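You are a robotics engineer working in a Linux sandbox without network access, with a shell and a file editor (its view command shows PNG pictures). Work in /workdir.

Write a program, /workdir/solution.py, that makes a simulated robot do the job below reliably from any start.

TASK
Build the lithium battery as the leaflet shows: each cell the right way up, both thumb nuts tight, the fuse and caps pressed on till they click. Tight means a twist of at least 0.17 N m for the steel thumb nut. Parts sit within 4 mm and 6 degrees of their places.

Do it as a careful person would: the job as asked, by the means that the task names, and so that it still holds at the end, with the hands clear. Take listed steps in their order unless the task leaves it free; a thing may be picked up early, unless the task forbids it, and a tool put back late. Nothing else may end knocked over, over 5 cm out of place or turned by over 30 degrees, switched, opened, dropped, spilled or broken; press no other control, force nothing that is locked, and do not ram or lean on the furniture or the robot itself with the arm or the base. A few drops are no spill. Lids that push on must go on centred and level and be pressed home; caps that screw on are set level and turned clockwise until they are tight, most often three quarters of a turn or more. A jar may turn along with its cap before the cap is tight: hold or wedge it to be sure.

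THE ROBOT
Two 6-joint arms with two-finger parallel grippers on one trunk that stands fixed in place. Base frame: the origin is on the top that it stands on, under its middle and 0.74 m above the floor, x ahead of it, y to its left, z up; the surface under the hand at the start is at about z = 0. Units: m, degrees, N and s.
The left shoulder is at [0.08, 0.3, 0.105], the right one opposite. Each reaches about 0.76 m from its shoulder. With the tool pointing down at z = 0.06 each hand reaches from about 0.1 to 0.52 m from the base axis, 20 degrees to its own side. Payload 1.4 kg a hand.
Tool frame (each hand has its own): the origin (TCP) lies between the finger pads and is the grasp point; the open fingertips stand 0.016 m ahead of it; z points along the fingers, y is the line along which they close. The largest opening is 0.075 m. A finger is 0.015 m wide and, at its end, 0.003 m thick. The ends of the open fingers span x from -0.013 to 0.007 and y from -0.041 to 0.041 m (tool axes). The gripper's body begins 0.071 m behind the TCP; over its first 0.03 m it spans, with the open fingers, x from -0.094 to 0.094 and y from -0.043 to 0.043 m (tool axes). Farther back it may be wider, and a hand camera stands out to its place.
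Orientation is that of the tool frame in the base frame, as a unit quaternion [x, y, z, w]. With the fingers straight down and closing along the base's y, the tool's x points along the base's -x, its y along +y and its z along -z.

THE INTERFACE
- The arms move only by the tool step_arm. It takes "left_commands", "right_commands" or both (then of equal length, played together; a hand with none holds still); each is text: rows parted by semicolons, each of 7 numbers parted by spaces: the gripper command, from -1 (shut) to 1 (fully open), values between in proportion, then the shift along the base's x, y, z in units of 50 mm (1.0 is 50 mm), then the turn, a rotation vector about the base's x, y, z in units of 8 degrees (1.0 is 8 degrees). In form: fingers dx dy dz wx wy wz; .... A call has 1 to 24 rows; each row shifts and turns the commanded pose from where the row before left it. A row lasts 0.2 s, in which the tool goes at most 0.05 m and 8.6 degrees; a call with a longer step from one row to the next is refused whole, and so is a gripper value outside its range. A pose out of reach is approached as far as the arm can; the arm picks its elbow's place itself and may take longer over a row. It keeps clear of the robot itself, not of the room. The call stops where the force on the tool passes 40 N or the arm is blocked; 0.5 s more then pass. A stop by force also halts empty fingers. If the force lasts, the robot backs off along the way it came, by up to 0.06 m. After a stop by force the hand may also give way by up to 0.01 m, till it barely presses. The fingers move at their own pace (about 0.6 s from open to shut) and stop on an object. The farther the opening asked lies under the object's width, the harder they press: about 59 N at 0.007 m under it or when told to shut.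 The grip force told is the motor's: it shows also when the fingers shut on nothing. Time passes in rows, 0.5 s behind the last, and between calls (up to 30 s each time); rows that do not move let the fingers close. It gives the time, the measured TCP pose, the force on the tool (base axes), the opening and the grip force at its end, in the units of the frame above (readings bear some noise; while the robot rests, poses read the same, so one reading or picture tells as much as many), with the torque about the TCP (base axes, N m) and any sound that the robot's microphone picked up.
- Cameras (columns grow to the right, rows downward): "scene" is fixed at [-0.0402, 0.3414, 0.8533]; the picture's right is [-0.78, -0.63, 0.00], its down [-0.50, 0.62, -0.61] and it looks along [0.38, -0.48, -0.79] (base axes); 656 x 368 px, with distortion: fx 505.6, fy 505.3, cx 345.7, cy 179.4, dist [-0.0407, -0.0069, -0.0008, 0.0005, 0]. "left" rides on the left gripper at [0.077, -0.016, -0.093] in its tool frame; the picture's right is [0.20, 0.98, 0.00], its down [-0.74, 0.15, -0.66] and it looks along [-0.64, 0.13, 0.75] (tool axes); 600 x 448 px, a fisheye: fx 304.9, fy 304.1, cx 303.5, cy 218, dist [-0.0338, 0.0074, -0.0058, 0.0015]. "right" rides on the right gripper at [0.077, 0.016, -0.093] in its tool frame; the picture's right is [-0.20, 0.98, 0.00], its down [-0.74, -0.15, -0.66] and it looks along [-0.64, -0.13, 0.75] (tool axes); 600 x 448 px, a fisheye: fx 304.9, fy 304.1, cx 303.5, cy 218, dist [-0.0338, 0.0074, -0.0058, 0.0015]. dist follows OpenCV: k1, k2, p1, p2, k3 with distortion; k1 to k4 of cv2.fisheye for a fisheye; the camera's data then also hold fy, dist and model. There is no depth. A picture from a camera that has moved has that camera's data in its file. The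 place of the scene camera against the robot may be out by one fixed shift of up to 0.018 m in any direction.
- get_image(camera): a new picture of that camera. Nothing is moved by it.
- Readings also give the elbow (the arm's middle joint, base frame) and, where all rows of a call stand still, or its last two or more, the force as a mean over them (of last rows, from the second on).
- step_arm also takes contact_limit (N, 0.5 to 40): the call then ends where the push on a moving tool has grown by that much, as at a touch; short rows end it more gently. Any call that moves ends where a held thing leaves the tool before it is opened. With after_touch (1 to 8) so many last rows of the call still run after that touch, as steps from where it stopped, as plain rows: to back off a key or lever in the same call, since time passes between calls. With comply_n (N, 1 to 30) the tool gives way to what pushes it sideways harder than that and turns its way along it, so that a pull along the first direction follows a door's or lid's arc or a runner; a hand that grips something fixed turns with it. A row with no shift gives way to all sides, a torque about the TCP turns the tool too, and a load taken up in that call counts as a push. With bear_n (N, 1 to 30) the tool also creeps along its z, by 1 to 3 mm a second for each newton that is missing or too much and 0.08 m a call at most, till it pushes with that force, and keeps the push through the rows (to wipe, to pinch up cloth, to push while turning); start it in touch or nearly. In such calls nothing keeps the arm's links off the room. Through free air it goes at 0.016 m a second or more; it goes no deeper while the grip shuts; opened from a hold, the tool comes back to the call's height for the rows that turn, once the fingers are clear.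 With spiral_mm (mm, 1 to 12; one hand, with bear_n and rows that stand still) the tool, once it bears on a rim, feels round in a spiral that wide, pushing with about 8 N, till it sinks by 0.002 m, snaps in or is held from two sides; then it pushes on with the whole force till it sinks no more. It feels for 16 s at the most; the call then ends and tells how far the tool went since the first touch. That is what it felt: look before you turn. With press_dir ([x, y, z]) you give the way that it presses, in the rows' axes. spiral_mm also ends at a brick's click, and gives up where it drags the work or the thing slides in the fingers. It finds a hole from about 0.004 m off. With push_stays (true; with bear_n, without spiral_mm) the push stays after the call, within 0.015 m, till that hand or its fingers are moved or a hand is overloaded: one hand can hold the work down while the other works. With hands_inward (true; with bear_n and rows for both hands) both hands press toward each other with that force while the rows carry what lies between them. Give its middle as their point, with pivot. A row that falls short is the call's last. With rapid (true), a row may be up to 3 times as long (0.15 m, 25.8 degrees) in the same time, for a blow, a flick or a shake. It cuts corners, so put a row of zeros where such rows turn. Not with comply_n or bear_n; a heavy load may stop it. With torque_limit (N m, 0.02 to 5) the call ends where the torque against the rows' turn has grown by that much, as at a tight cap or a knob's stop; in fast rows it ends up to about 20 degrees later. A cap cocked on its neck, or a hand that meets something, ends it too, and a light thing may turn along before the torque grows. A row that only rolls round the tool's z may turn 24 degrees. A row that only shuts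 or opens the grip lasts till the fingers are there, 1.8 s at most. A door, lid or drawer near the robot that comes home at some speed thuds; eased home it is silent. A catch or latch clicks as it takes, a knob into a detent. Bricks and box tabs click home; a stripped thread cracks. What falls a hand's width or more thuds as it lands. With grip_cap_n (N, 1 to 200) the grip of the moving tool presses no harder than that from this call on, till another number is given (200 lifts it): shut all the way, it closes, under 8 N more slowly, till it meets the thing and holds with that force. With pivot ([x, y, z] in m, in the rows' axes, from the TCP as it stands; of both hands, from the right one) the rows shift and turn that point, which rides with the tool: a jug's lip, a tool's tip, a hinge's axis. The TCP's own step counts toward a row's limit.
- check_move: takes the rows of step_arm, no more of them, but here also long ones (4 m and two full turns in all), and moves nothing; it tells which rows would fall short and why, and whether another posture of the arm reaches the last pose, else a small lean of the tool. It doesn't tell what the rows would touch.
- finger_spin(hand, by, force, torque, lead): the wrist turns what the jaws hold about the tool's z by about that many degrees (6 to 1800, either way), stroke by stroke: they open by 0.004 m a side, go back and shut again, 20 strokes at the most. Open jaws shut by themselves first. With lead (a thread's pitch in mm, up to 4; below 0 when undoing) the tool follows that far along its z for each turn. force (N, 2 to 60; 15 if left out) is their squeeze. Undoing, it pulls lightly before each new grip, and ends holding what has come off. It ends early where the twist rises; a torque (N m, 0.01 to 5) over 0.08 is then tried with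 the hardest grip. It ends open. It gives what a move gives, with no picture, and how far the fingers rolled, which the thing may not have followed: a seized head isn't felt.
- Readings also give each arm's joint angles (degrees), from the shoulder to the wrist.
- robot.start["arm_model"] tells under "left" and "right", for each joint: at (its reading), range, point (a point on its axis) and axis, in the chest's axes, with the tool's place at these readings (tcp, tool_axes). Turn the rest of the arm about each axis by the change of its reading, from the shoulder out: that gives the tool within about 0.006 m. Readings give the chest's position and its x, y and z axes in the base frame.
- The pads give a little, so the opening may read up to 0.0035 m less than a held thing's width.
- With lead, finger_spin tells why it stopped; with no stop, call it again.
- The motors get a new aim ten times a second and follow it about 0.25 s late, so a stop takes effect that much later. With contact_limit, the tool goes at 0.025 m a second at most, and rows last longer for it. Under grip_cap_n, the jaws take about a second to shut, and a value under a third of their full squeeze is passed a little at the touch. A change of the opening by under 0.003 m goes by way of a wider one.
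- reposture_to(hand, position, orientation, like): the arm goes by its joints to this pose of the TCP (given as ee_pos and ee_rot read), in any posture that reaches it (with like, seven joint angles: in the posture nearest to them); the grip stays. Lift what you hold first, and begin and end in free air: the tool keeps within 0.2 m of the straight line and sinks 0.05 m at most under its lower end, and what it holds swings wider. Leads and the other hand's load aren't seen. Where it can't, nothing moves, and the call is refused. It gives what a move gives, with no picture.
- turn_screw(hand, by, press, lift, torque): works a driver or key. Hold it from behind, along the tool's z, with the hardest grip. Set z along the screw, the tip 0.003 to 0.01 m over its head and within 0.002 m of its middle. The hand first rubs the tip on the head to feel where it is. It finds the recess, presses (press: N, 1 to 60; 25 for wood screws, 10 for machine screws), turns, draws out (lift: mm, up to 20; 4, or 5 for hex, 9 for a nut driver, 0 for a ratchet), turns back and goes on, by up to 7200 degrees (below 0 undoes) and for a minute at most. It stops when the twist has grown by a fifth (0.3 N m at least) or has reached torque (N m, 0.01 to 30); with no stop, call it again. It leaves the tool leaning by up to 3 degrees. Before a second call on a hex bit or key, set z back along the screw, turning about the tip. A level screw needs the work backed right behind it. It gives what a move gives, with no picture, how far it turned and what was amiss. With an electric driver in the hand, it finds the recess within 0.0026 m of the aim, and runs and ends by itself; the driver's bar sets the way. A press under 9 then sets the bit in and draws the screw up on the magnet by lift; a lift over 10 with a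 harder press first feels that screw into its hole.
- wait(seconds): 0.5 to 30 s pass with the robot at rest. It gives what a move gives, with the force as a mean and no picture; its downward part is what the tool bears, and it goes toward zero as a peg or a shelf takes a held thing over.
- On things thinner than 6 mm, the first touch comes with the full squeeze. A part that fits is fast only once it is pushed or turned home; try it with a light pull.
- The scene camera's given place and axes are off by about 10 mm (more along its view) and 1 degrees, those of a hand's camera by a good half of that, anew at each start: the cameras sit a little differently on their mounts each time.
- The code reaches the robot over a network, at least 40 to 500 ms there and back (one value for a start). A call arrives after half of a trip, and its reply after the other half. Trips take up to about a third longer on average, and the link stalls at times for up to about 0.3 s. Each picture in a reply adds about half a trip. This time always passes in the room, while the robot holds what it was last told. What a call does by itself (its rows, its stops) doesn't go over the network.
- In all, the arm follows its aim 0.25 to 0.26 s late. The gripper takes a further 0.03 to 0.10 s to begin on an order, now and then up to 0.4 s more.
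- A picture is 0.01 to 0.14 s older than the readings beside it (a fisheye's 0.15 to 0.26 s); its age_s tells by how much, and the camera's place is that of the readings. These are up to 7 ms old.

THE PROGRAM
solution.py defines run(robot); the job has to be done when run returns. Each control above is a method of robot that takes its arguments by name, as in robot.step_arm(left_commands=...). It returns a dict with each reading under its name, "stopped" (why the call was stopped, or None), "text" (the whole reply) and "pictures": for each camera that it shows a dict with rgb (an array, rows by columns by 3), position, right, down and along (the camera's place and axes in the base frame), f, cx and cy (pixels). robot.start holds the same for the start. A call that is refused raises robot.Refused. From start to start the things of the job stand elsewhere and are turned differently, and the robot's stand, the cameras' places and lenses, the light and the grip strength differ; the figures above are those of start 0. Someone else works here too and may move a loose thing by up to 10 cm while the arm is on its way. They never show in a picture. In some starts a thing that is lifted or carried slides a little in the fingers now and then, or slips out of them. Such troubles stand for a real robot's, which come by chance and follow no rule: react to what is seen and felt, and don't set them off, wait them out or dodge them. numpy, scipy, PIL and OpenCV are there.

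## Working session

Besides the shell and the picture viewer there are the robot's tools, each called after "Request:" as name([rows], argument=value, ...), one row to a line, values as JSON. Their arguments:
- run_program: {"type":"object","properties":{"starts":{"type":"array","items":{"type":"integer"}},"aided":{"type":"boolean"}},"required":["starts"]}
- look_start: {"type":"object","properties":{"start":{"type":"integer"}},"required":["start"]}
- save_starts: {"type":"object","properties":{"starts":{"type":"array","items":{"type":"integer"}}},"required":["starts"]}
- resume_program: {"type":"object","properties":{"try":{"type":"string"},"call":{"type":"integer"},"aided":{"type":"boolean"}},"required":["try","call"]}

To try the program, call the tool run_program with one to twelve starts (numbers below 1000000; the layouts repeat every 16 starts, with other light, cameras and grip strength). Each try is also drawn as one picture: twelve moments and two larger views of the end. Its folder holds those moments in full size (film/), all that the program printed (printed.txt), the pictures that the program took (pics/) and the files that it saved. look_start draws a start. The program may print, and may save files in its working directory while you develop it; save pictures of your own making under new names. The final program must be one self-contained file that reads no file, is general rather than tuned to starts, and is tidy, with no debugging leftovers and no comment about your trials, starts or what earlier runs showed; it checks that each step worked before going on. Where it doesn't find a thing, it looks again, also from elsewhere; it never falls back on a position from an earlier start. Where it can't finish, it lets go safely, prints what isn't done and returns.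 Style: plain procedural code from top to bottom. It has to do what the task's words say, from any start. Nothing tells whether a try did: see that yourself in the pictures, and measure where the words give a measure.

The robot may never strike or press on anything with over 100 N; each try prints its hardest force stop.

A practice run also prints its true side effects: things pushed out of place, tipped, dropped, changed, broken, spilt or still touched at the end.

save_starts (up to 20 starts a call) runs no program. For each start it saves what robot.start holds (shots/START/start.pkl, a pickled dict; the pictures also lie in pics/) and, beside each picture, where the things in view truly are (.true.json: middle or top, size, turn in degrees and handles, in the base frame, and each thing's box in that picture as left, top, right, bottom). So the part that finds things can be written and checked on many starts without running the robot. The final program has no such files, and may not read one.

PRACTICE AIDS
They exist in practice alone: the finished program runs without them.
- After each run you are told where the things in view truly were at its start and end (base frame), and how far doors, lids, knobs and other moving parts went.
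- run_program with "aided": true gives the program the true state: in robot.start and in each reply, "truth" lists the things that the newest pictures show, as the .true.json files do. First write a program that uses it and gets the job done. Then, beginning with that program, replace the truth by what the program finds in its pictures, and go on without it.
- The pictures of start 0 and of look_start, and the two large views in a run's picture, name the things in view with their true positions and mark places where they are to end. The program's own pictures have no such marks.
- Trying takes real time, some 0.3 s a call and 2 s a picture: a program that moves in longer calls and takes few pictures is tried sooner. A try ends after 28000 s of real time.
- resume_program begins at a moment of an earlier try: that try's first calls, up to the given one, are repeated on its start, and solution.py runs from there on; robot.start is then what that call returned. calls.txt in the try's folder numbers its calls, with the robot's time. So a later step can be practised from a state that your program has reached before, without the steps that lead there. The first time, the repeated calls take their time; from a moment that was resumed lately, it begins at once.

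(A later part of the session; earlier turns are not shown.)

```bash
cd /workdir; sed -n 929,969p runs/047_start121/calls.txt | cut -c1-200; ls runs/047_start121/pics | tail -30
```

```text
929 1932.7 s get_image
930 1938.3 s step_arm
931 1938.4 s get_image
932 1940.5 s step_arm
933 1941.9 s step_arm
934 1943.1 s step_arm
935 1943.2 s get_image
936 1944.7 s step_arm
937 1944.8 s get_image
938 1949.2 s step_arm
939 1949.2 s get_image
940 1954.3 s step_arm
941 1954.4 s get_image
942 1963.8 s step_arm
943 1964.6 s step_arm
944 1964.7 s get_image
945 1968.2 s step_arm
946 1968.3 s get_image
947 1971.3 s step_arm
948 1971.3 s get_image
949 1977.5 s step_arm
950 1977.7 s get_image
951 1985.5 s step_arm
952 1985.6 s get_image
953 1995.0 s step_arm
954 1997.6 s step_arm
955 1997.6 s get_image
956 2006.3 s step_arm
957 2006.4 s get_image
958 2009.7 s step_arm
959 2009.8 s get_image
960 2014.6 s step_arm
961 2018.2 s step_arm
962 2018.3 s get_image
963 2020.8 s step_arm
964 2024.4 s step_arm
965 2027.4 s step_arm
966 2027.5 s get_image
967 2040.6 s step_arm
968 2041.7 s step_arm
969 2044.7 s step_arm
960_right.json
960_right.png
962_right.json
962_right.png
967_right.json
967_right.png
970_right.json
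970_right.png
973_right.json
973_right.png
976_right.json
976_right.png
978_right.json
978_right.png
982_right.json
982_right.png
984_right.json
984_right.png
986_right.json
986_right.png
988_right.json
988_right.png
990_right.json
990_right.png
992_right.json
992_right.png
996_right.json
996_right.png
998_right.json
998_right.png
```

```bash
cd /workdir; cat dev/multi.py; R=047 python3 dev/multi.py 3 0.8 121:931,935,937,939,960,962; cat src/90_track.py
```

```text
# multi.py cols scale run:calls ... : like vw.py for several runs, by call number
import sys,subprocess,cv2,numpy as np,pickle,glob,os
exec(open('/workdir/dev/lib.py').read())
ims=[];lab=[]
for a in sys.argv[3:]:
  run,cs=a.split(':');L=load(run if '_' in run else os.environ['R']+'_start'+run);I=[i for i,e in enumerate(L) if 'pic' in e]
  for c in cs.split(','):
    k=min(range(len(I)),key=lambda k:abs(L[I[k]]['state']['calls']-int(c)))
    e=L[I[k]];v=restore(e);ns=L[min(I[k]+1,len(L)-1)]['state'];nx=ns['PARTS']
    if len(nx)==len(PARTS): 
        for p,q in zip(PARTS,nx):
            if p is not ARMS[e['arm']]['held']: p['pose']=q['pose'] if apart(p['pose'],q['pose'])<15 else p['pose']
            elif 'in hand' in q: p['pose']=v['tool']@q['in hand']
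    s=3;im=cv2.resize(rgb(v),None,fx=s,fy=s,interpolation=cv2.INTER_CUBIC)
    if not os.environ.get('RAW'):
      for p in PARTS:
        if apart(p['pose'],v['tool'])<150 and (p['seat'] is None or 'cell' not in p['kind'] or part_of('frame')['seat'] is None):
            E=visible_edges(v,p['kind'],p['pose'],solids_but(p))
            for u in (project(v,carry(p['pose'],E[:,:3]))+0.5)*s-0.5: cv2.circle(im,tuple((u*16).round().astype(int)),20,(0,255,0) if p is not ARMS[e['arm']]['held'] else (255,0,255),-1,cv2.LINE_AA,4)
    x0,x1,y0,y1=eval(os.environ.get('CROP','130,470,20,330'))
    ims.append(im[y0*s:y1*s,x0*s:x1*s][::-1,::-1]);lab.append('%s %s c%d'%(run[-3:],e['tag'],e['state']['calls']))
sheet(ims,int(sys.argv[1]),'/workdir/v/a.png',float(sys.argv[2]),lab)


# ---------------------------------------------------------------- keeping track of the parts

# How far a part may be from where it is believed to be: on the bench, in its seat, in the fingers, or as seen from
# an arm that is pushed aside.
NEAR = np.array([5, 5, 2, 0.15 * DEG, 0.15 * DEG, 4 * DEG])
SEATED = np.array([0.3, 0.3, 0.03, 0.01 * DEG, 0.01 * DEG, 0.3 * DEG])
GRIPPED = np.array([0.3, 0.3, 0.3, 0.1 * DEG, 0.4 * DEG, 0.5 * DEG])
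SLIPPED = np.array([3, 0.3, 3, 0.3 * DEG, 6 * DEG, 3 * DEG])
SHAKEN = np.array([5, 5, 5, 0.3 * DEG, 0.3 * DEG, 0.5 * DEG])
REACHES = (10, 7, 4, 2.5, 1.5)
IN_SIGHT = 110


def is_small(part):
    return part['kind'] in SMALL


def is_link(part):
    return part['kind'].endswith('link')


def riding(part, borne):
    return [(other['kind'], inv(part['pose']) @ other['pose']) for other in borne]


def sight(view, part, spread, axes=None, reaches=REACHES, borne=()):
    """Fits a part, with any parts borne by it, near where it is believed to be.

    Returns its pose, the share of the edges that are found there, and the number of edges in sight.
    """
    others = solids_but(part, *borne)
    fits = [fit(view, part['kind'], part['pose'], spread, others, reaches[first:], axes, riding(part, borne))
            for first in range(0, len(reaches) - 1, 2)]
    return max(fits, key=lambda found: found[1] * found[2])


def top_of_stack():
    """The uppermost of the big parts that are built in."""
    return next(part for kind in LANDMARKS[::-1] for part in seated() if part['kind'] == kind)


def move_stack(top, pose):
    base = pose @ inv(top['seat'])
    for part in seated():
        part['pose'] = base @ part['seat']


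def stack_parts():
    """The top of the battery and, while that is the holder, the cells in it."""
    top = top_of_stack()
    return [top] + [part for part in seated() if part is not top and top['kind'] == 'holder']


def stack_in_sight(view, tool):
    """How many of the battery's edges the camera would see past its load with the tool in this pose."""
    top, *cells = stack_parts()
    held = ARMS[view['arm']]['held']
    others = solids_but(top, held, *cells) + (solids_of(held['kind'], tool @ held['in hand']) if held else [])
    return len(visible_edges({**view, 'tool': tool}, top['kind'], top['pose'], others, riding(top, cells)))


def sight_stack(view):
    """Measures where the battery stands, by its top; it may have been moved. Returns whether it is seen."""
    top, *cells = stack_parts()
    last, sideways = top['pose'], (view['tool'] @ view['mount'])[:3, :2]

    def starts():
        yield [last]
        yield [at(*sideways @ shift) @ last for shift in itertools.product((-6, 0, 6), repeat=2)]
        yield [like(pose, last, np.pi) for pose in guesses([view], top['kind'], around(last, 130), 4, last[2, 3])]

    best, most = last, 0
    for poses in starts():
        to_beat = 1.15 * most
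        for start in poses:
            move_stack(top, start)
            spread = SHAKEN if apart(start, last) < 10 else LOOSE
            pose, support, count = sight(view, top, spread, view['tool'], (20, 14, *REACHES), cells)
            support *= min(1, count / 60) * (1 if apart(pose, last) < 20 or support > 0.5 else 0)
            if support > max(most, to_beat):
                best, most = pose, support
        if most > 0.55:
            break
    seen = most > (0.32 if top['kind'] == 'holder' else 0.42)
    move_stack(top, best if seen else last)
    return seen


def holds(arm):
    """Whether the fingers still have their load between them."""
    return ARMS[arm]['held'] is not None and ARMS[arm]['opening'] > 4


def edges_of(view, part, pose):
    """The visible edges of a part in this pose, their pixels and their normals."""
    edges = visible_edges(view, part['kind'], pose, solids_but(part))
    return (edges, *in_pixels(view, pose, edges))


def learn_load(view, part, pose):
    """Notes how a part sits in the fingers, and just where the picture shows its edges."""
    edges, pixels, normals = edges_of(view, part, pose)
    offsets, clear = nearest_edges(view, pixels, normals, 2.5)
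    marks = [values[clear > 0.5] for values in (edges, pixels + offsets[:, None] * normals, normals)]
    part.update({'pose': pose, 'in hand': inv(view['tool']) @ pose, 'marks': marks, 'gauged': False})


def slid_pose(view, part):
    """The pose that fits best of all those into which a part can slide or swivel between the fingers."""
    axes, others = view['tool'] @ turn(y=-np.arcsin(view['tool'][2, 0])), solids_but(part)
    spread, pitches = (SLIPPED * [1, 1, 1, 1, 0.1, 0.3], [0]) if is_small(part) else (SLIPPED, [0, -14, 14, -28, 28])
    starts = [axes @ twist([x, 0, z, 0, pitch * DEG, 0]) @ inv(axes) @ part['pose']
              for x, z, pitch in itertools.product((0, -6, 6, -12, 12), (0, 6), pitches) if abs(x * pitch) < 100]
    for reaches in ((10, 7, 4), (4, 2.5, 1.5)):
        fits = [fit(view, part['kind'], start, spread, others, reaches, axes) for start in starts]
        starts = [pose for pose, _, _ in sorted(fits, key=lambda found: (0.3 - found[1]) * found[2])[:4]]
    return starts[0]


def telling(view, pose, rival, edges, pixels, normals):
    """How well the picture shows those of a pose's edges that the rival pose would put elsewhere."""
    shifts = project(view, carry(rival, edges[:, :3])) - project(view, carry(pose, edges[:, :3]))
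    moved = np.abs((shifts * normals).sum(axis=1)) > 1.5
    return found_edges(*nearest_edges(view, pixels, normals, 1.5))[moved].mean() if moved.sum() > 5 else np.nan


def sight_load(view, fresh=False):
    """Measures how the held part sits in the fingers, if it is new there or has slid. Returns whether it is held."""
    part = ARMS[view['arm']]['held']
    if not holds(view['arm']):
        return False
    old = part['pose'] = view['tool'] @ part['in hand']
    if fresh:
        old = sight(view, part, GRIPPED, view['tool'])[0]
        learn_load(view, part, old)
        marks = edges_of(view, part, old)
    else:
        bare = ~hidden(solids_but(part), eye_of(view), carry(old, part['marks'][0][:, :3]), 0.8)
        marks = [values[bare] for values in part['marks']]
        if bare.sum() < 10 or found_edges(*nearest_edges(view, *marks[1:], 1.5)).mean() > 0.7:
            return True
    new = slid_pose(view, part)
    before, after = telling(view, old, new, *marks), telling(view, new, old, *edges_of(view, part, new))
    jump = norm(project(view, carry(new, marks[0][:, :3])) - project(view, carry(old, marks[0][:, :3])), axis=1)
    if before < 0.33 and after > before + 0.3 and (fresh or jump.mean() > 2.2):
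        learn_load(view, part, new)
    return True


def sight_loose(view, part):
    """Measures where a part is on the bench, near where it is believed to be. Returns how sure that is."""
    if part['pose'][2, 2] > FLAT:
        part['pose'] = at(z=-part['pose'][2, 3]) @ level(part['pose'])
    middle = middle_of(part['kind'], part['pose'])
    ray = eye_of(view) - middle
    height_known = is_small(part) and ray[2] > 0.4 * norm(ray)
    pose, support, _ = sight(view, part, NEAR * [1, 1, 0.15 if height_known else 1, 1, 1, 1], at(*middle))
    sure = support * np.sqrt(colour_match(view, part['kind'], pose, solids_but(part))[0])
    if sure > least_sure(part['kind']):
        part['pose'] = pose
    return sure


def in_view(view, part):
    return colour_match(view, part['kind'], part['pose'], solids_but(part))[1] > 0.5


def locate(view, part):
    """Measures where a loose part is, or finds it close by if it has been moved. Returns whether it is seen."""
    kind, sure = part['kind'], sight_loose(view, part)
    seen = sure > least_sure(kind)
    if sure < 0.5 and upright(part['pose']):
        others = [other for other in PARTS if other is not part]
        finds = standing_finds([view], kind, around(part['pose'], 25 if seen else 120), others)
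        found, surer = max(finds, key=lambda entry: entry[1], default=(None, 0))
        if surer > max(sure + 0.1, 0.4, least_sure(kind)):
            part['pose'], seen = min(alike(kind, level(found)), key=lambda pose: miss(pose, part['pose'])), True
    return seen


def review(view, place, target=None):
    """Measures anew what stands round a place, but for one part. Returns the parts that are no longer seen there."""
    near = [part for part in loose() if part is not target and apart(part['pose'], place) < 150]
    gone = [part for part in near if in_view(view, part) and not locate(view, part)]
    if apart(top_of_stack()['pose'], place) < 220 and stack_in_sight(view, view['tool']) > 2 * IN_SIGHT:
        sight_stack(view)
    return gone
```

View /workdir/v/a.png

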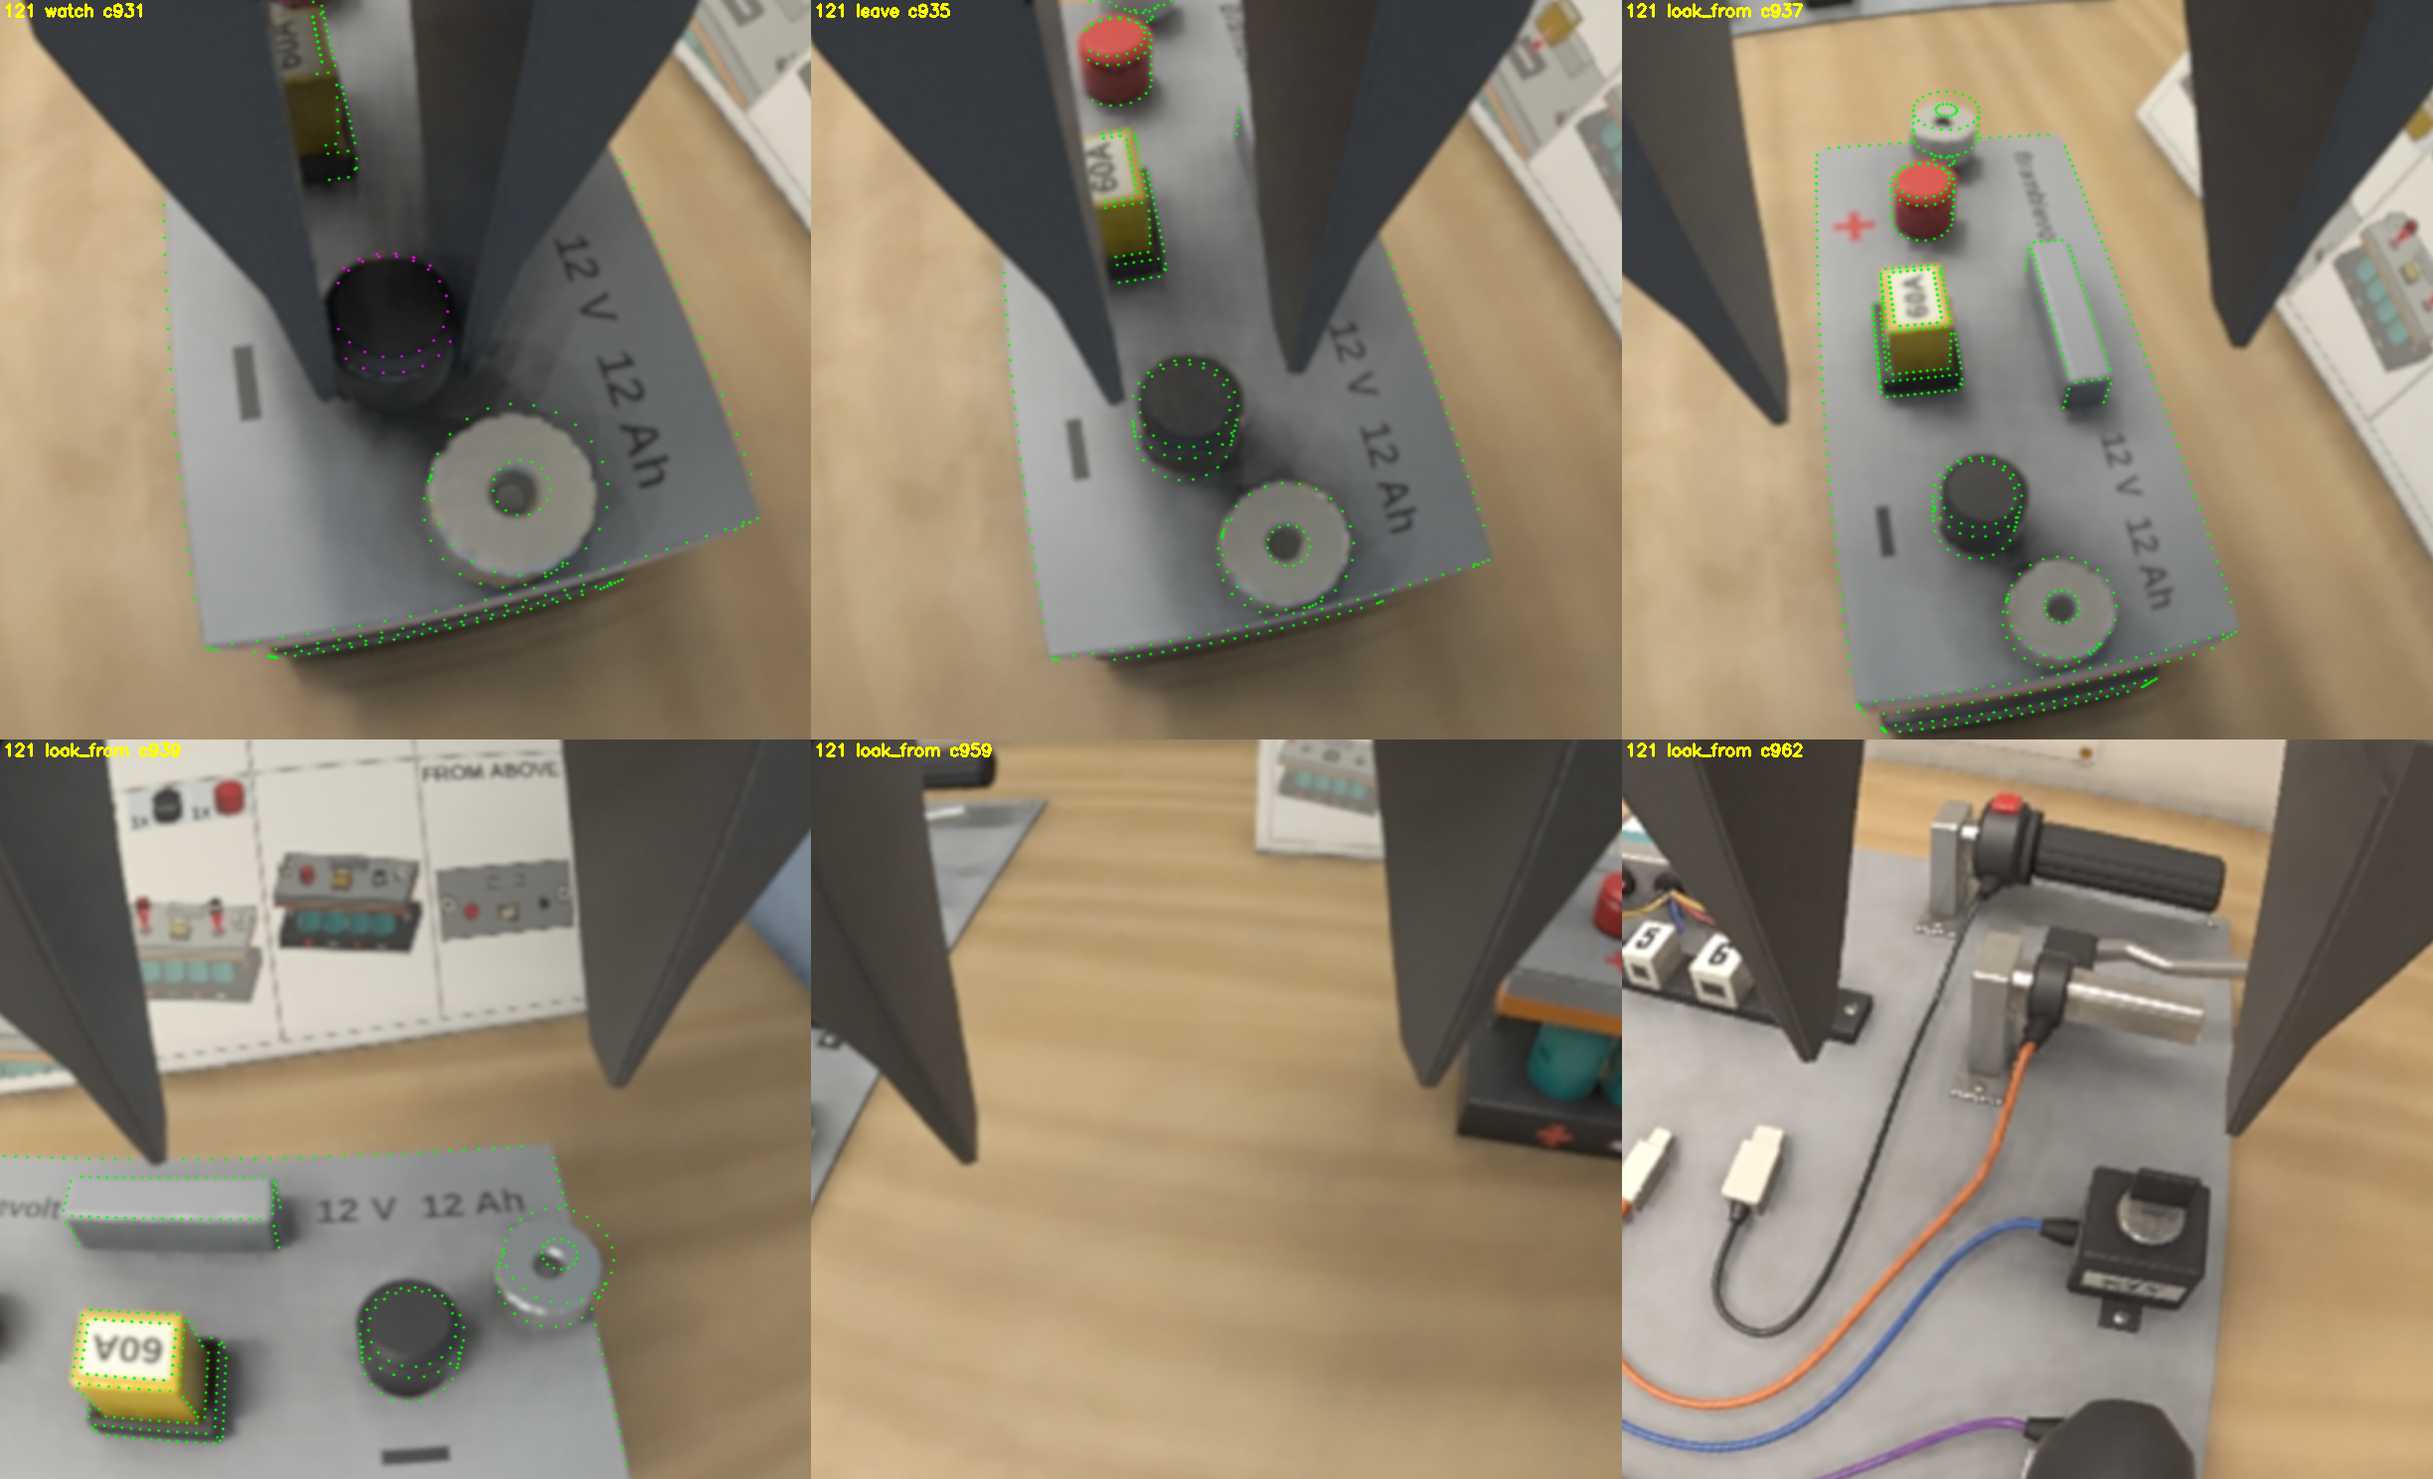

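```bash
cd /workdir; cat src/5_find.py; cat dev/lib.py | head -60
```

```text
# ---------------------------------------------------------------- the parts on the bench

# Every part that has been found: its kind, its pose, and the seat it has been put into, if any.
PARTS = []
NEEDED = {'holder': 1, 'cover': 1, 'frame': 1, 'plus cell': 4, 'minus cell': 4, 'wide link': 1, 'red link': 1,
          'black link': 1, 'fuse': 1, 'red cap': 1, 'nut': 2, 'black cap': 1}
STANDING = np.array([8, 8, 1, 0.4 * DEG, 0.4 * DEG, 8 * DEG])
SURE, VERY_SURE = 0.25, 0.45
FLAT = np.cos(3 * DEG)


def solids_in(parts):
    return [planes for part in parts for planes in solids_of(part['kind'], part['pose'])]


def solids_but(*left_out):
    return solids_in(part for part in PARTS if not any(part is other for other in left_out))


def overlaps(kind, pose, parts):
    """Whether a part in this pose would take up the place of one of these; one that isn't level may rest on another."""
    for part in parts:
        if min(pose[2, 2], part['pose'][2, 2]) > FLAT:
            taken = gap(SHAPES[part['kind']][0], carry(inv(part['pose']) @ pose, SKINS[kind][0])).min() < -3
        else:
            taken = distance(solids_in([part]), middle_of(kind, pose)[None]) < min(core(kind)[3:5]) / 5
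        if taken:
            return True
    return False


def judge(view, kind, pose, others, spread=STANDING, reaches=(6, 4, 2.5, 1.5)):
    """Fits a guess. Returns the pose, how sure it is (0 to 1) and how well the view shows it."""
    fitted, support, _ = fit(view, kind, pose, spread, others, reaches, at(*middle_of(kind, pose)))
    match, shown = colour_match(view, kind, fitted, others)
    return fitted, support * match * (shown > 0.35), (shown > 0.35) * shown ** 2 / norm(eye_of(view) - pose[:3, 3]) ** 2


def credit(view, kind, pose, others):
    """How sure a fitted pose is against other ways of lying, which needs it to leave no edges over."""
    match, shown = colour_match(view, kind, pose, others)
    return agreement(view, kind, pose, others) * np.sqrt(match) * (shown > 0.35)


def verdict(views, kind, pose, others):
    """Fits a guess in the views that show it best. Returns the pose and how sure it is."""
    best = sorted(views, key=lambda view: -colour_match(view, kind, pose, others)[1] / norm(eye_of(view) - pose[:3, 3]))
    poses, sures, worths = zip(*[judge(view, kind, pose, others) for view in best[:3]])
    return poses[np.argmax(np.multiply(sures, worths))], np.dot(sures, worths) / (sum(worths) + 1e-12)


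def standing_finds(views, kind, area, known):
    """Poses of standing parts of this kind other than the known ones, each with how sure it is."""
    turns = [at(), at(yaw=np.pi)][:1 + (PERIOD[kind] > np.pi)]
    return [max((verdict(views, kind, guess @ turned, solids_in(known)) for turned in turns),
                key=lambda found: found[1])
            for guess in guesses(views, kind, area, NEEDED[kind] + 6) if not overlaps(kind, guess, known)]


def patches(view, kind, area, others):
    """Points just over the bench that show a small patch of a part's main colour which nothing known accounts for."""
    _, _, _, width, _, _, _, colour = core(kind)
    grid = level_grid(*(np.arange(low - 40, high + 40, 2.0) for low, high in area), 10)
    coloured = LIKENESS[COLOURS.index(colour)][colours_at(view, grid)] == 1
    coloured[coloured] = ~hidden(others, eye_of(view), grid[coloured], 1)
    cleaned = cv2.morphologyEx(np.uint8(coloured), cv2.MORPH_OPEN, np.ones((2, 2)))
    _, labels, sizes, _ = cv2.connectedComponentsWithStats(cleaned)
    small = np.float32((labels > 0) & (sizes[labels, 2:4].max(axis=2) < 2.5 * width))
    merit = cv2.GaussianBlur(small, (0, 0), 0.18 * width) - cv2.GaussianBlur(small, (0, 0), 0.45 * width)
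    peaks = (merit >= cv2.dilate(merit, np.ones((11, 11)))) & (merit > 0.12)
    peaks[peaks] = ~hidden(ROOM.values(), eye_of(view), grid[peaks], 4)
    return grid[peaks][np.argsort(-merit[peaks])][:3]


def askew_finds(view, kind, area, others):
    """Poses of a wide, flat part that may rest on something else."""
    starts = [guess @ at(yaw=yaw) for height in (0, 18) for guess in guesses([view], kind, area, 2, height)
              for yaw in (0, np.pi)[:1 + (PERIOD[kind] > np.pi)]]
    fits = [judge(view, kind, start, others, LOOSE * [1, 1, 1, 3, 3, 1], (20, 14, *REACHES)) for start in starts]
    return [pose for pose, sure, _ in fits if pose[2, 2] < FLAT and sure > VERY_SURE]


def right_way_round(view, kind, pose):
    """The pose, turned end for end where a lying fuse needs that: only its end with the label isn't plain yellow."""
    if kind != 'fuse' or abs(pose[2, 2]) > 0.5:
        return pose
    middle = middle_of(kind, pose)
    near, far = sorted([pose, at(*middle, np.pi) @ at(*-middle) @ pose],
                       key=lambda pose: (middle - eye_of(view)) @ pose[:3, 2])
    seen = colours_at(view, carry(near, level_grid(np.arange(-7, 8), np.arange(-4, 5), 26)))
    return far if (seen == COLOURS.index('yellow')).mean() > 0.5 else near


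def fallen_finds(view, kind, area, others):
    """Poses of a part that has fallen over: for each patch of its colour, the best fit of each way of lying."""
    eye, found = eye_of(view), []
    shifts = [at(*np.multiply(shift, core(kind)[3] / 4.5)) for shift in itertools.product((-1, 0, 1), repeat=2)]
    for patch, (lean, side) in itertools.product(patches(view, kind, area, others), FALLS[kind]):
        rest = at(5 * (lean == 180)) @ lying(kind, lean * DEG, side * DEG)
        x, y, _ = eye + (patch - eye) * (eye[2] - 1.3 * middle_of(kind, rest)[2]) / (eye[2] - patch[2])
        rough = [judge(view, kind, at(x, y, 0, yaw) @ rest, others, reaches=(10, 6)) for yaw in ALL_ROUND]
        rough.sort(key=lambda entry: -entry[1])
        fine = [judge(view, kind, shift @ entry[0], others)[0] for entry in rough[:3] for shift in shifts]
        found.append(max(fine, key=lambda pose: credit(view, kind, pose, others)))
    return found


def in_the_open(view, kind, pose, others):
    """Whether a find has bare bench about it, as a mark on the wall or the leaflet has not."""
    middle = middle_of(kind, pose)
    radius = norm(carry(pose, HULLS[kind]) - middle, axis=1).max() + 10
    ring = outline(disc(*middle[:2], radius, 0, 0), middle[2])[:, :3]
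    seen = colours_at(view, ring)[0][~hidden(others, eye_of(view), ring, 2)]
    bare = (seen == COLOURS.index('bench')).sum() >= 0.7 * (seen > 0).sum()
    return bare and distance(ROOM.values(), middle[None]) > 16 and remoteness(pose) > 105


def finds_after_fall(view, kind, area):
    """Poses of a part that may lie in any way, each with how sure it is; in doubt it is taken to stand."""
    others = solids_in(PARTS)
    poses = [pose for pose, sure in standing_finds([view], kind, area, PARTS) if sure > least_sure(kind)]
    poses += (fallen_finds if kind in FALLS else askew_finds)(view, kind, area, others)
    found = [(pose, credit(view, kind, pose, others) + 0.05 * (pose[2, 2] > FLAT)) for pose in poses
             if kind not in SMALL or in_the_open(view, kind, pose, others)]
    return [(right_way_round(view, kind, pose), sure) for pose, sure in found if sure > 0.35]


def least_sure(kind):
    return VERY_SURE if kind in LANDMARKS else SURE


def missing(kind):
    return NEEDED[kind] - sum(part['kind'] == kind for part in PARTS)


def loose():
    return [part for part in PARTS if part['seat'] is None]


def seated():
    return [part for part in PARTS if part['seat'] is not None]


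def is_known(part):
    return any(other is part for other in PARTS)


def forget(part):
    PARTS[:] = [other for other in PARTS if other is not part]


def adopt(finds):
    """Adds to PARTS the surest of these finds, listed by kind, as far as such are missing. Returns the new parts."""
    known = len(PARTS)
    for _, kind, pose in sorted(((sure, kind, pose) for kind in finds for pose, sure in finds[kind]),
                                key=lambda entry: -entry[0]):
        if missing(kind) and not overlaps(kind, pose, PARTS):
            PARTS.append({'kind': kind, 'pose': pose, 'seat': None, 'moves': 0})
    return PARTS[known:]


def find_parts(views, kinds, area):
    adopt({kind: [(pose, sure) for pose, sure in standing_finds(views, kind, area, PARTS) if sure > SURE]
           for kind in kinds})


def part_of(kind):
    return next(part for part in PARTS if part['kind'] == kind)


def marks_shown(views, pose):
    """Above zero where the holder's red plus marks are seen as this pose expects them, below where they lack."""
    marks = carry(pose, [[[x + dx, -47.5, 13 + dz] for dx in (-3, 0, 3) for dz in (-3, 0, 3)] for x in COLUMNS[::2]])
    votes = 0
    for view in views:
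        towards = eye_of(view) - marks.mean(axis=(0, 1))
        facing = -towards @ pose[:3, 1] / norm(towards)
        for mark, seen in zip(marks, colours_at(view, marks)):
            if facing > 0.3 and seen.all() and not hidden(solids_but(part_of('holder')), eye_of(view), mark, 2).any():
                votes += facing * (1 if (seen == COLOURS.index('red')).sum() > 1 else -1)
    return votes


# ---------------------------------------------------------------- the room

# The wall on the right, the leaflet ahead and the wiring board on the left, as solids.
ROOM = {}
BARE_BENCH = list(BENCH)
LEAFLET_WIDTH, LEAFLET_LEAN, BOARD_HEIGHT = 424, 0.3, 80


def first_run(covered):
    """For each row, the index at which a long covered stretch begins; NaN where there is none."""
    runs = np.lib.stride_tricks.sliding_window_view(covered, 12, axis=1).all(axis=2)
    return np.where(runs.any(axis=1), runs.argmax(axis=1), np.nan)


def map_room(views):
    """Finds where the bare bench ends around the holder. Returns the area in which parts can lie."""
    y = part_of('holder')['pose'][1, 3]
    xs, ys = np.arange(200, 700, 4), y + np.arange(-560, 561, 4)
    grid = level_grid(xs, ys, 0)
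    seen = np.array([colours_at(view, grid) for view in views])
    covered = (seen > 0).any(axis=0) & ~(seen == COLOURS.index('bench')).any(axis=0)
    for part in PARTS:
        covered &= gap(SHAPES[part['kind']][0], carry(inv(part['pose']), grid)) > 3
    middle, near = len(ys) // 2, xs < 480
    wall = y - 4 * np.nanpercentile(first_run(covered[near, middle::-1]), 60)
    board = y + 4 * np.nanmedian(np.append(first_run(covered[near, middle:]), 140))
    feet = 480 + 4 * first_run(covered[~near].T)
    usual = np.nanmedian(feet[np.abs(ys - y) < 150])
    on = (np.abs(feet - usual) < 20) & (ys > wall + 20) & (ys < board - 20)
    counts = np.convolve(on, np.ones(LEAFLET_WIDTH // 4), 'same')
    ends = ys[counts == counts.max()].mean() + np.array([-0.5, 0.5]) * (LEAFLET_WIDTH + 10)
    line_of_foot = np.polyfit(ys[on], feet[on], 1)
    ROOM['leaflet'] = faces([(np.polyval(line_of_foot, end) + dx, end, z) for end in ends
                             for dx, z in ((0, 0), (200, 0), (300 * LEAFLET_LEAN, 300))])
    ROOM['wall'] = np.array([[0, 1, 0, -wall]])
    ROOM['board'] = np.array([[0, -1, 0, board], [0, 0, 1, -BOARD_HEIGHT]])
    return (60, usual + 40), (wall, board)

import glob,pickle,sys,os,time
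sys.path.insert(0,'/workdir/dev')
exec(compile(''.join(open(f).read() for f in sorted(glob.glob('/workdir/src/[0-9]*.py'))),'/workdir/v/all.py','exec'))
open('/workdir/v/all.py','w').write(''.join(open(f).read() for f in sorted(glob.glob('/workdir/src/[0-9]*.py'))))
from sheet import sheet
np.set_printoptions(suppress=True,linewidth=200,precision=2)
SETS=sorted(glob.glob('/workdir/runs/00[78]_start*'),key=lambda s:int(s.split('start')[1])%16)
def reset():
    for a in SIDE: ARMS[a]=dict(errors=np.zeros(8),mount=GIVEN_MOUNT[a].copy())
def rgb(view): return (255*np.clip(view['light'],0,1)**(0.75/2.2)).astype(np.uint8)
def draw(view,items,s=2,crop=None,others=()):
    im=cv2.resize(rgb(view),None,fx=s,fy=s,interpolation=cv2.INTER_CUBIC);U=[]
    for it in items:
        kind,pose=it[:2]
        E=visible_edges(view,kind,pose,others)
        if not len(E): continue
        u=project(view,carry(pose,E[:,:3]));U.append(u)
        for p in (u+0.5)*s-0.5: cv2.circle(im,tuple((p*16).round().astype(int)),14,it[2] if len(it)>2 else (0,255,0),-1,cv2.LINE_AA,4)
    if crop is not None and U:
        u=np.vstack(U);a=np.maximum(u.min(0)-crop,0).astype(int)*s;b=(u.max(0)+crop).astype(int)*s;im=im[a[1]:b[1],a[0]:b[0]]
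    return im[::-1,::-1]
def show(M):
    v=untwist(M);return np.r_[v[:3],v[3:]/DEG]
def load(run):
    return pickle.load(open(glob.glob('/workdir/runs/%s*'%run)[0]+'/log.pkl','rb'))
def restore(e):
    import copy
    s=copy.deepcopy(e['state']);ARMS.update(s['ARMS']);PARTS[:]=s['PARTS'];[p.setdefault('moves',0) for p in PARTS];BARE_BENCH[:]=s.get('BARE',BENCH);ROOM.clear();ROOM.update(s['ROOM'])
    if 'board' in ROOM: ROOM['board'][1,3]=-BOARD_HEIGHT
    if 'pic' in e:
        p=dict(e['pic']);p['rgb']=cv2.imdecode(p['rgb'],1);return make_view(e['arm'],p,ARMS[e['arm']]['opening'])
def pics(run): return [e for e in load(run) if 'pic' in e]
```

```bash
cd /workdir; cat src/2_shapes.py
```

```text
# ---------------------------------------------------------------- shapes
# A part is a list of upright prisms (round?, x, y, width, depth, bottom, top, colour); a prism
# without colour is a hole. X runs from the battery's plus end to its minus end and Y from its
# marked side to its back.

def block(x, y, width, depth, bottom, top, colour=None):
    return False, x, y, width, depth, bottom, top, colour


def disc(x, y, radius, bottom, top, colour=None):
    return True, x, y, 2 * radius, 2 * radius, bottom, top, colour


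def cell(upper, lower):
    return [disc(0, 0, 16, 61.7, 69.5, upper), disc(0, 0, 16, 8.6, 61.7, 'teal'), disc(0, 0, 16, 0.5, 8.6, lower),
            disc(0, 0, 7, 69.5, 70, 'steel')]


def terminal(colour):
    return [block(0, 0, 22, 62, 0, 2.4, 'orange'), disc(0, -12, 6.95, 2.4, 24.8, colour),
            disc(0, -12, 3.85, 24.8, 37.6, 'steel')]


def cap(colour):
    return [disc(0, 0, 10.35, 0.4, 16.1, colour), disc(0, 0, 8.65, 16.1, 17.9, colour), disc(0, 0, 4.5, 0.4, 13)]


COLOURS = ('unseen', 'black', 'bench', 'grey', 'teal', 'green', 'red', 'orange', 'yellow', 'steel')
COLUMNS, ROWS, RODS = (-54, -18, 18, 54), (-22, 22), (-86, 86)
SHAPES = {
    'holder': [block(0, 0, 194.1, 94.7, 0, 26, 'black')] + [disc(x, 0, 3, 26, 113, 'steel') for x in RODS]
              + [disc(x, y, 16.55, 6, 26) for x in COLUMNS for y in ROWS],
    'plus cell': cell('red', 'black'),
    'minus cell': cell('black', 'red'),
    'frame': [block(0, 0, 195.3, 95.5, 0, 9, 'orange'), block(0, 0, 60, 64, 0, 9), block(-54, 0, 24, 64, 0, 9),
              block(54, 0, 24, 64, 0, 9)] + [disc(x, 0, 4, 0, 9) for x in RODS],
    'red link': terminal('red'),
    'black link': terminal('black'),
    'wide link': [block(0, 0, 58, 62, 0, 2.4, 'orange'), block(0, 0, 40, 26, 2.4, 4, 'green'),
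                  block(0, 0, 27.5, 15.5, 4, 16.6, 'black')],
    'cover': [block(0, 0, 195.5, 95.6, 0, 14.7, 'grey'), block(0, 23.7, 51.3, 11.8, 14.7, 30.4, 'grey'),
              block(0, -20, 27.7, 22.6, 14.7, 22.6, 'black'), block(0, -20, 23.2, 18.2, 14.7, 22.6)]
             + [disc(x, -12, 9.45, 0, 14.7) for x in (-54, 54)] + [disc(x, 0, 3.95, 0, 14.7) for x in RODS],
    'nut': [disc(0, 0, 11.7, 5.3, 17, 'steel'), disc(0, 0, 6.2, 0, 5.3, 'steel'), disc(0, 0, 3.75, 0, 17)],
    'fuse': [block(0, 0, 21.5, 16.5, 0.5, 26, 'yellow'), block(0, 0, 18.4, 12.2, 26, 26.1, 'grey')],
    'red cap': cap('red'),
    'black cap': cap('black'),
    # The rough outline of the finished work, to keep clear of.
    'battery': [block(0, 0, 196, 96, 0, 100, 'grey'), block(0, 0, 196, 60, 100, 118, 'grey')],
}
# Parts too small for their size in a picture to tell how far away they are.
SMALL = ('nut', 'fuse', 'red cap', 'black cap')
# How a part can lie once it has fallen over: how far it then leans and to which of its own sides, in degrees.
FALLS = {'plus cell': [(90, 0), (180, 0)], 'red link': [(100, 0), (100, 180), (113, -90), (138, 90)],
         'nut': [(44, 0), (90, 0), (180, 0)], 'fuse': [(90, 0), (90, 90), (180, 0)], 'red cap': [(90, 0), (180, 0)]}
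FALLS.update({'minus cell': FALLS['plus cell'], 'black link': FALLS['red link'], 'black cap': FALLS['red cap']})
# The turn about its upright axis after which a part looks the same; 0 for a round part.
PERIOD = dict.fromkeys(SHAPES, 0.0)
PERIOD.update(dict.fromkeys(['holder', 'frame', 'wide link', 'fuse'], np.pi))
PERIOD.update(dict.fromkeys(['red link', 'black link', 'cover'], 2 * np.pi))
# A finger's sections along the tool's z: (z, least x, greatest x, thickness).
FINGER = ((16, -6.5, 7.3, 2.6), (-13, -26.6, 8.5, 6.8), (-48, -50.5, 9.5, 20.3), (-71, -66, 10, 26))
PALM, CAMERA = block(-43, 0, 106, 112, -110, -57), block(45, 0, 118, 72, -128, -86)
WRIST_BODY = block(-44, 0, 70, 70, -230, -110)


def line(start, end, step=3.5):
    """Samples along an edge: rows of a point and the edge's direction."""
    start, span = np.array(start, float), np.subtract(end, start)
    count = max(2, round(norm(span) / step))
    shares = 0.03 + 0.94 * (np.arange(count) + 0.5) / count
    return np.hstack([start + shares[:, None] * span, np.tile(span / norm(span), (count, 1))])


def corners(prism, z):
    is_round, x, y, width, depth = prism[:5]
    if is_round:
        angles = np.arange(16) * np.pi / 8
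        return np.c_[x + width / 2 * np.cos(angles), y + width / 2 * np.sin(angles), np.full(16, z)]
    return np.array([[x + i * width / 2, y + j * depth / 2, z] for i, j in ((-1, -1), (1, -1), (1, 1), (-1, 1))])


def outline(prism, z):
    is_round, x, y, width = prism[:4]
    if is_round:
        angles = np.linspace(0, 2 * np.pi, int(12 + width / 2), endpoint=False)
        cos, sin = np.cos(angles), np.sin(angles)
        return np.c_[x + width / 2 * cos, y + width / 2 * sin, z + 0 * cos, -sin, cos, 0 * cos]
    points = corners(prism, z)
    return np.vstack([line(points[i - 1], points[i], 1.8 + width / 80) for i in range(4)])


def level_edges(shape):
    """The outlines of the tops and of those bottoms that stand out; the thin rods show neither."""
    edges = []
    for prism in (prism for prism in shape if prism[3] > 6):
        edges.append(outline(prism, prism[6]))
        merged = any(other[6:] == (prism[5], prism[7]) and other[3] >= prism[3] for other in shape)
        if not merged and (prism[7] or shape[0][3] < 30):
            edges.append(outline(prism, prism[5]))
    return np.vstack(edges)


def upright_edges(shape, eye):
    """The corners of the blocks and the contours of the discs, as seen from the eye."""
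    edges = []
    for prism in shape:
        is_round, x, y, width, _, bottom, top, colour = prism
        if not colour or top - bottom < 5:
            continue
        feet = corners(prism, 0)
        if is_round:
            aside = np.arccos(min(1.0, width / 2 / np.hypot(eye[0] - x, eye[1] - y)))
            angles = np.arctan2(eye[1] - y, eye[0] - x) + np.array([-aside, aside])
            feet = np.c_[x + width / 2 * np.cos(angles), y + width / 2 * np.sin(angles), [0, 0]]
        edges += [line(point + [0, 0, bottom + 1], point + [0, 0, top - 1]) for point in feet]
    return np.vstack(edges)


def finger_edges():
    edges = []
    for side, (near, far) in itertools.product((-1, 1), zip(FINGER[:2], FINGER[1:3])):
        edges.append(line(*[(high, side * (OPEN / 2 + thick), z) for z, _, high, thick in (near, far)], 2.5))
        edges.append(line(*[(low, side * OPEN / 2, z) for z, low, _, _ in (near, far)], 2.5))
        if near is FINGER[0]:
            edges.append(line((near[1], side * OPEN / 2, near[0]), (near[2], side * OPEN / 2, near[0]), 1.5))
    return np.vstack(edges)


def level_grid(xs, ys, z):
    return np.stack(np.broadcast_arrays(xs[:, None], ys[None, :], z), axis=-1)


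def gap(prism, points):
    """How far the points lie outside the prism's outline, seen from above."""
    offsets = np.abs(points[..., :2] - prism[1:3])
    if prism[0]:
        return norm(offsets, axis=-1) - prism[3] / 2
    return (offsets - np.divide(prism[3:5], 2)).max(axis=-1)


def on_top(shape, prism, points):
    """Which points lie on the bare top of one of a shape's prisms."""
    covers = [other for other in shape if other is not prism and other[5] <= prism[6] <= other[6]
              and (not other[7] or other[6] > prism[6])]
    return np.all([gap(prism, points) < -0.5] + [gap(other, points) > 0.5 for other in covers], axis=0)


def skin(shape):
    """Points on a shape's faces, the same drawn in a little from the contours, and their colours."""
    points, inner, colours = [], [], []
    for prism in (prism for prism in shape if prism[7]):
        _, x, y, width, depth, bottom, top, colour = prism
        step = 2 + width / 100
        grid = level_grid(x + np.arange(1 - width / 2, width / 2, step),
                          y + np.arange(1 - depth / 2, depth / 2, step), top)
        under = grid[gap(prism, grid) < -0.5] - [0, 0, top - bottom]
        sides = [outline(prism, z)[:, :3] for z in np.linspace(bottom + 1, top - 1, int((top - bottom) / 3.5) + 1)]
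        points.append(np.vstack([grid[on_top(shape, prism, grid)]] + sides * (top - bottom > 3)
                                + [under] * (bottom < 6 and shape[0][3] < 40)))
        inner.append(points[-1] - (points[-1] - [x, y, 0]) * [3 / width, 3 / depth, 0])
        colours += [COLOURS.index(colour)] * len(points[-1])
    return np.vstack(points), np.vstack(inner), np.array(colours)


def core(kind):
    """The bulkiest of a part's prisms."""
    return max((prism for prism in SHAPES[kind] if prism[7]),
               key=lambda prism: prism[3] * prism[4] * (prism[6] - prism[5]))


def middle_of(kind, pose):
    _, x, y, _, _, bottom, top, _ = core(kind)
    return carry(pose, [x, y, (bottom + top) / 2])


def lying(kind, lean, side):
    """The pose of a part on the bench, with its middle over the origin, that leans along x with this side down."""
    pose = turn(y=lean) @ at(yaw=-side)
    return at(*-middle_of(kind, pose)[:2], -carry(pose, HULLS[kind])[:, 2].min()) @ pose


def faces(points):
    """The planes (normal, offset) that bound the points' convex hull."""
    return np.unique(ConvexHull(points).equations.round(5), axis=0)


def prism_faces(prism):
    return faces(np.vstack([corners(prism, prism[5]), corners(prism, prism[6])]))


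def finger_faces(side, near, far):
    return faces([(x, side * y, z) for z, low, high, thick in (near, far) for x in (low, high) for y in (0, thick)])


EDGES = {kind: level_edges(shape) for kind, shape in SHAPES.items()}
EDGES['plus cell'] = EDGES['minus cell'] = np.vstack([outline(disc(0, 0, radius, z, z), z) for radius, z in (
    (15.8, 0.8), (16, 8.6), (16, 61.7), (15.5, 69.8), (6.85, 70))])
HULLS = {kind: np.vstack([corners(prism, z) for prism in shape for z in prism[5:7]]) for kind, shape in SHAPES.items()}
SKINS = {kind: skin(shape) for kind, shape in SHAPES.items()}
SOLIDS = {kind: [prism_faces(prism) for prism in shape if prism[7]] for kind, shape in SHAPES.items()}
SOLIDS['plus cell'] = SOLIDS['minus cell'] = [prism_faces(disc(0, 0, 16, 0.5, 69.8))]
SOLIDS['frame'] = ([prism_faces(block(0, y, 195.3, 15.8, 0, 9)) for y in (-39.9, 39.9)]
                   + [prism_faces(block(side * x, 0, width, 70, 0, 9))
                      for side in (-1, 1) for x, width in ((36, 12), (81.8, 31.6))])
FINGER_SOLIDS = [(side, finger_faces(side, near, far)) for side in (-1, 1) for near, far in zip(FINGER, FINGER[1:])]
BODY_SOLIDS = [prism_faces(prism) for prism in (PALM, WRIST_BODY, CAMERA)]
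FINGER_EDGES = finger_edges()


def solids_of(kind, pose):
    back = inv(pose)
    return [planes @ back for planes in SOLIDS[kind]]


def hand_solids(tool, opening):
    """The fingers, the palm, the wrist and, last, the camera."""
    back = inv(tool)
    fingers = [planes @ at(y=-side * opening / 2) for side, planes in FINGER_SOLIDS]
    return [planes @ back for planes in fingers + BODY_SOLIDS]


def meeting(planes, eye, points, grown=0.0):
    """The share of the way from the eye to each point at which a solid is met; inf for a miss."""
    height = planes[:, :3] @ eye + planes[:, 3] - grown
    slope = (points - eye) @ planes[:, :3].T
    share = -height / np.where(np.abs(slope) < 1e-9, 1e-9, slope)
    enters = np.where(slope < -1e-9, share, 0).max(axis=1)
    leaves = np.where(slope < -1e-9, np.inf, share).min(axis=1)
    return np.where(enters < leaves, enters, np.inf)


def hidden(solids, eye, points, grown):
    return np.any([meeting(planes, eye, points, grown) < 1 for planes in solids] + [np.zeros(len(points))], axis=0)
```

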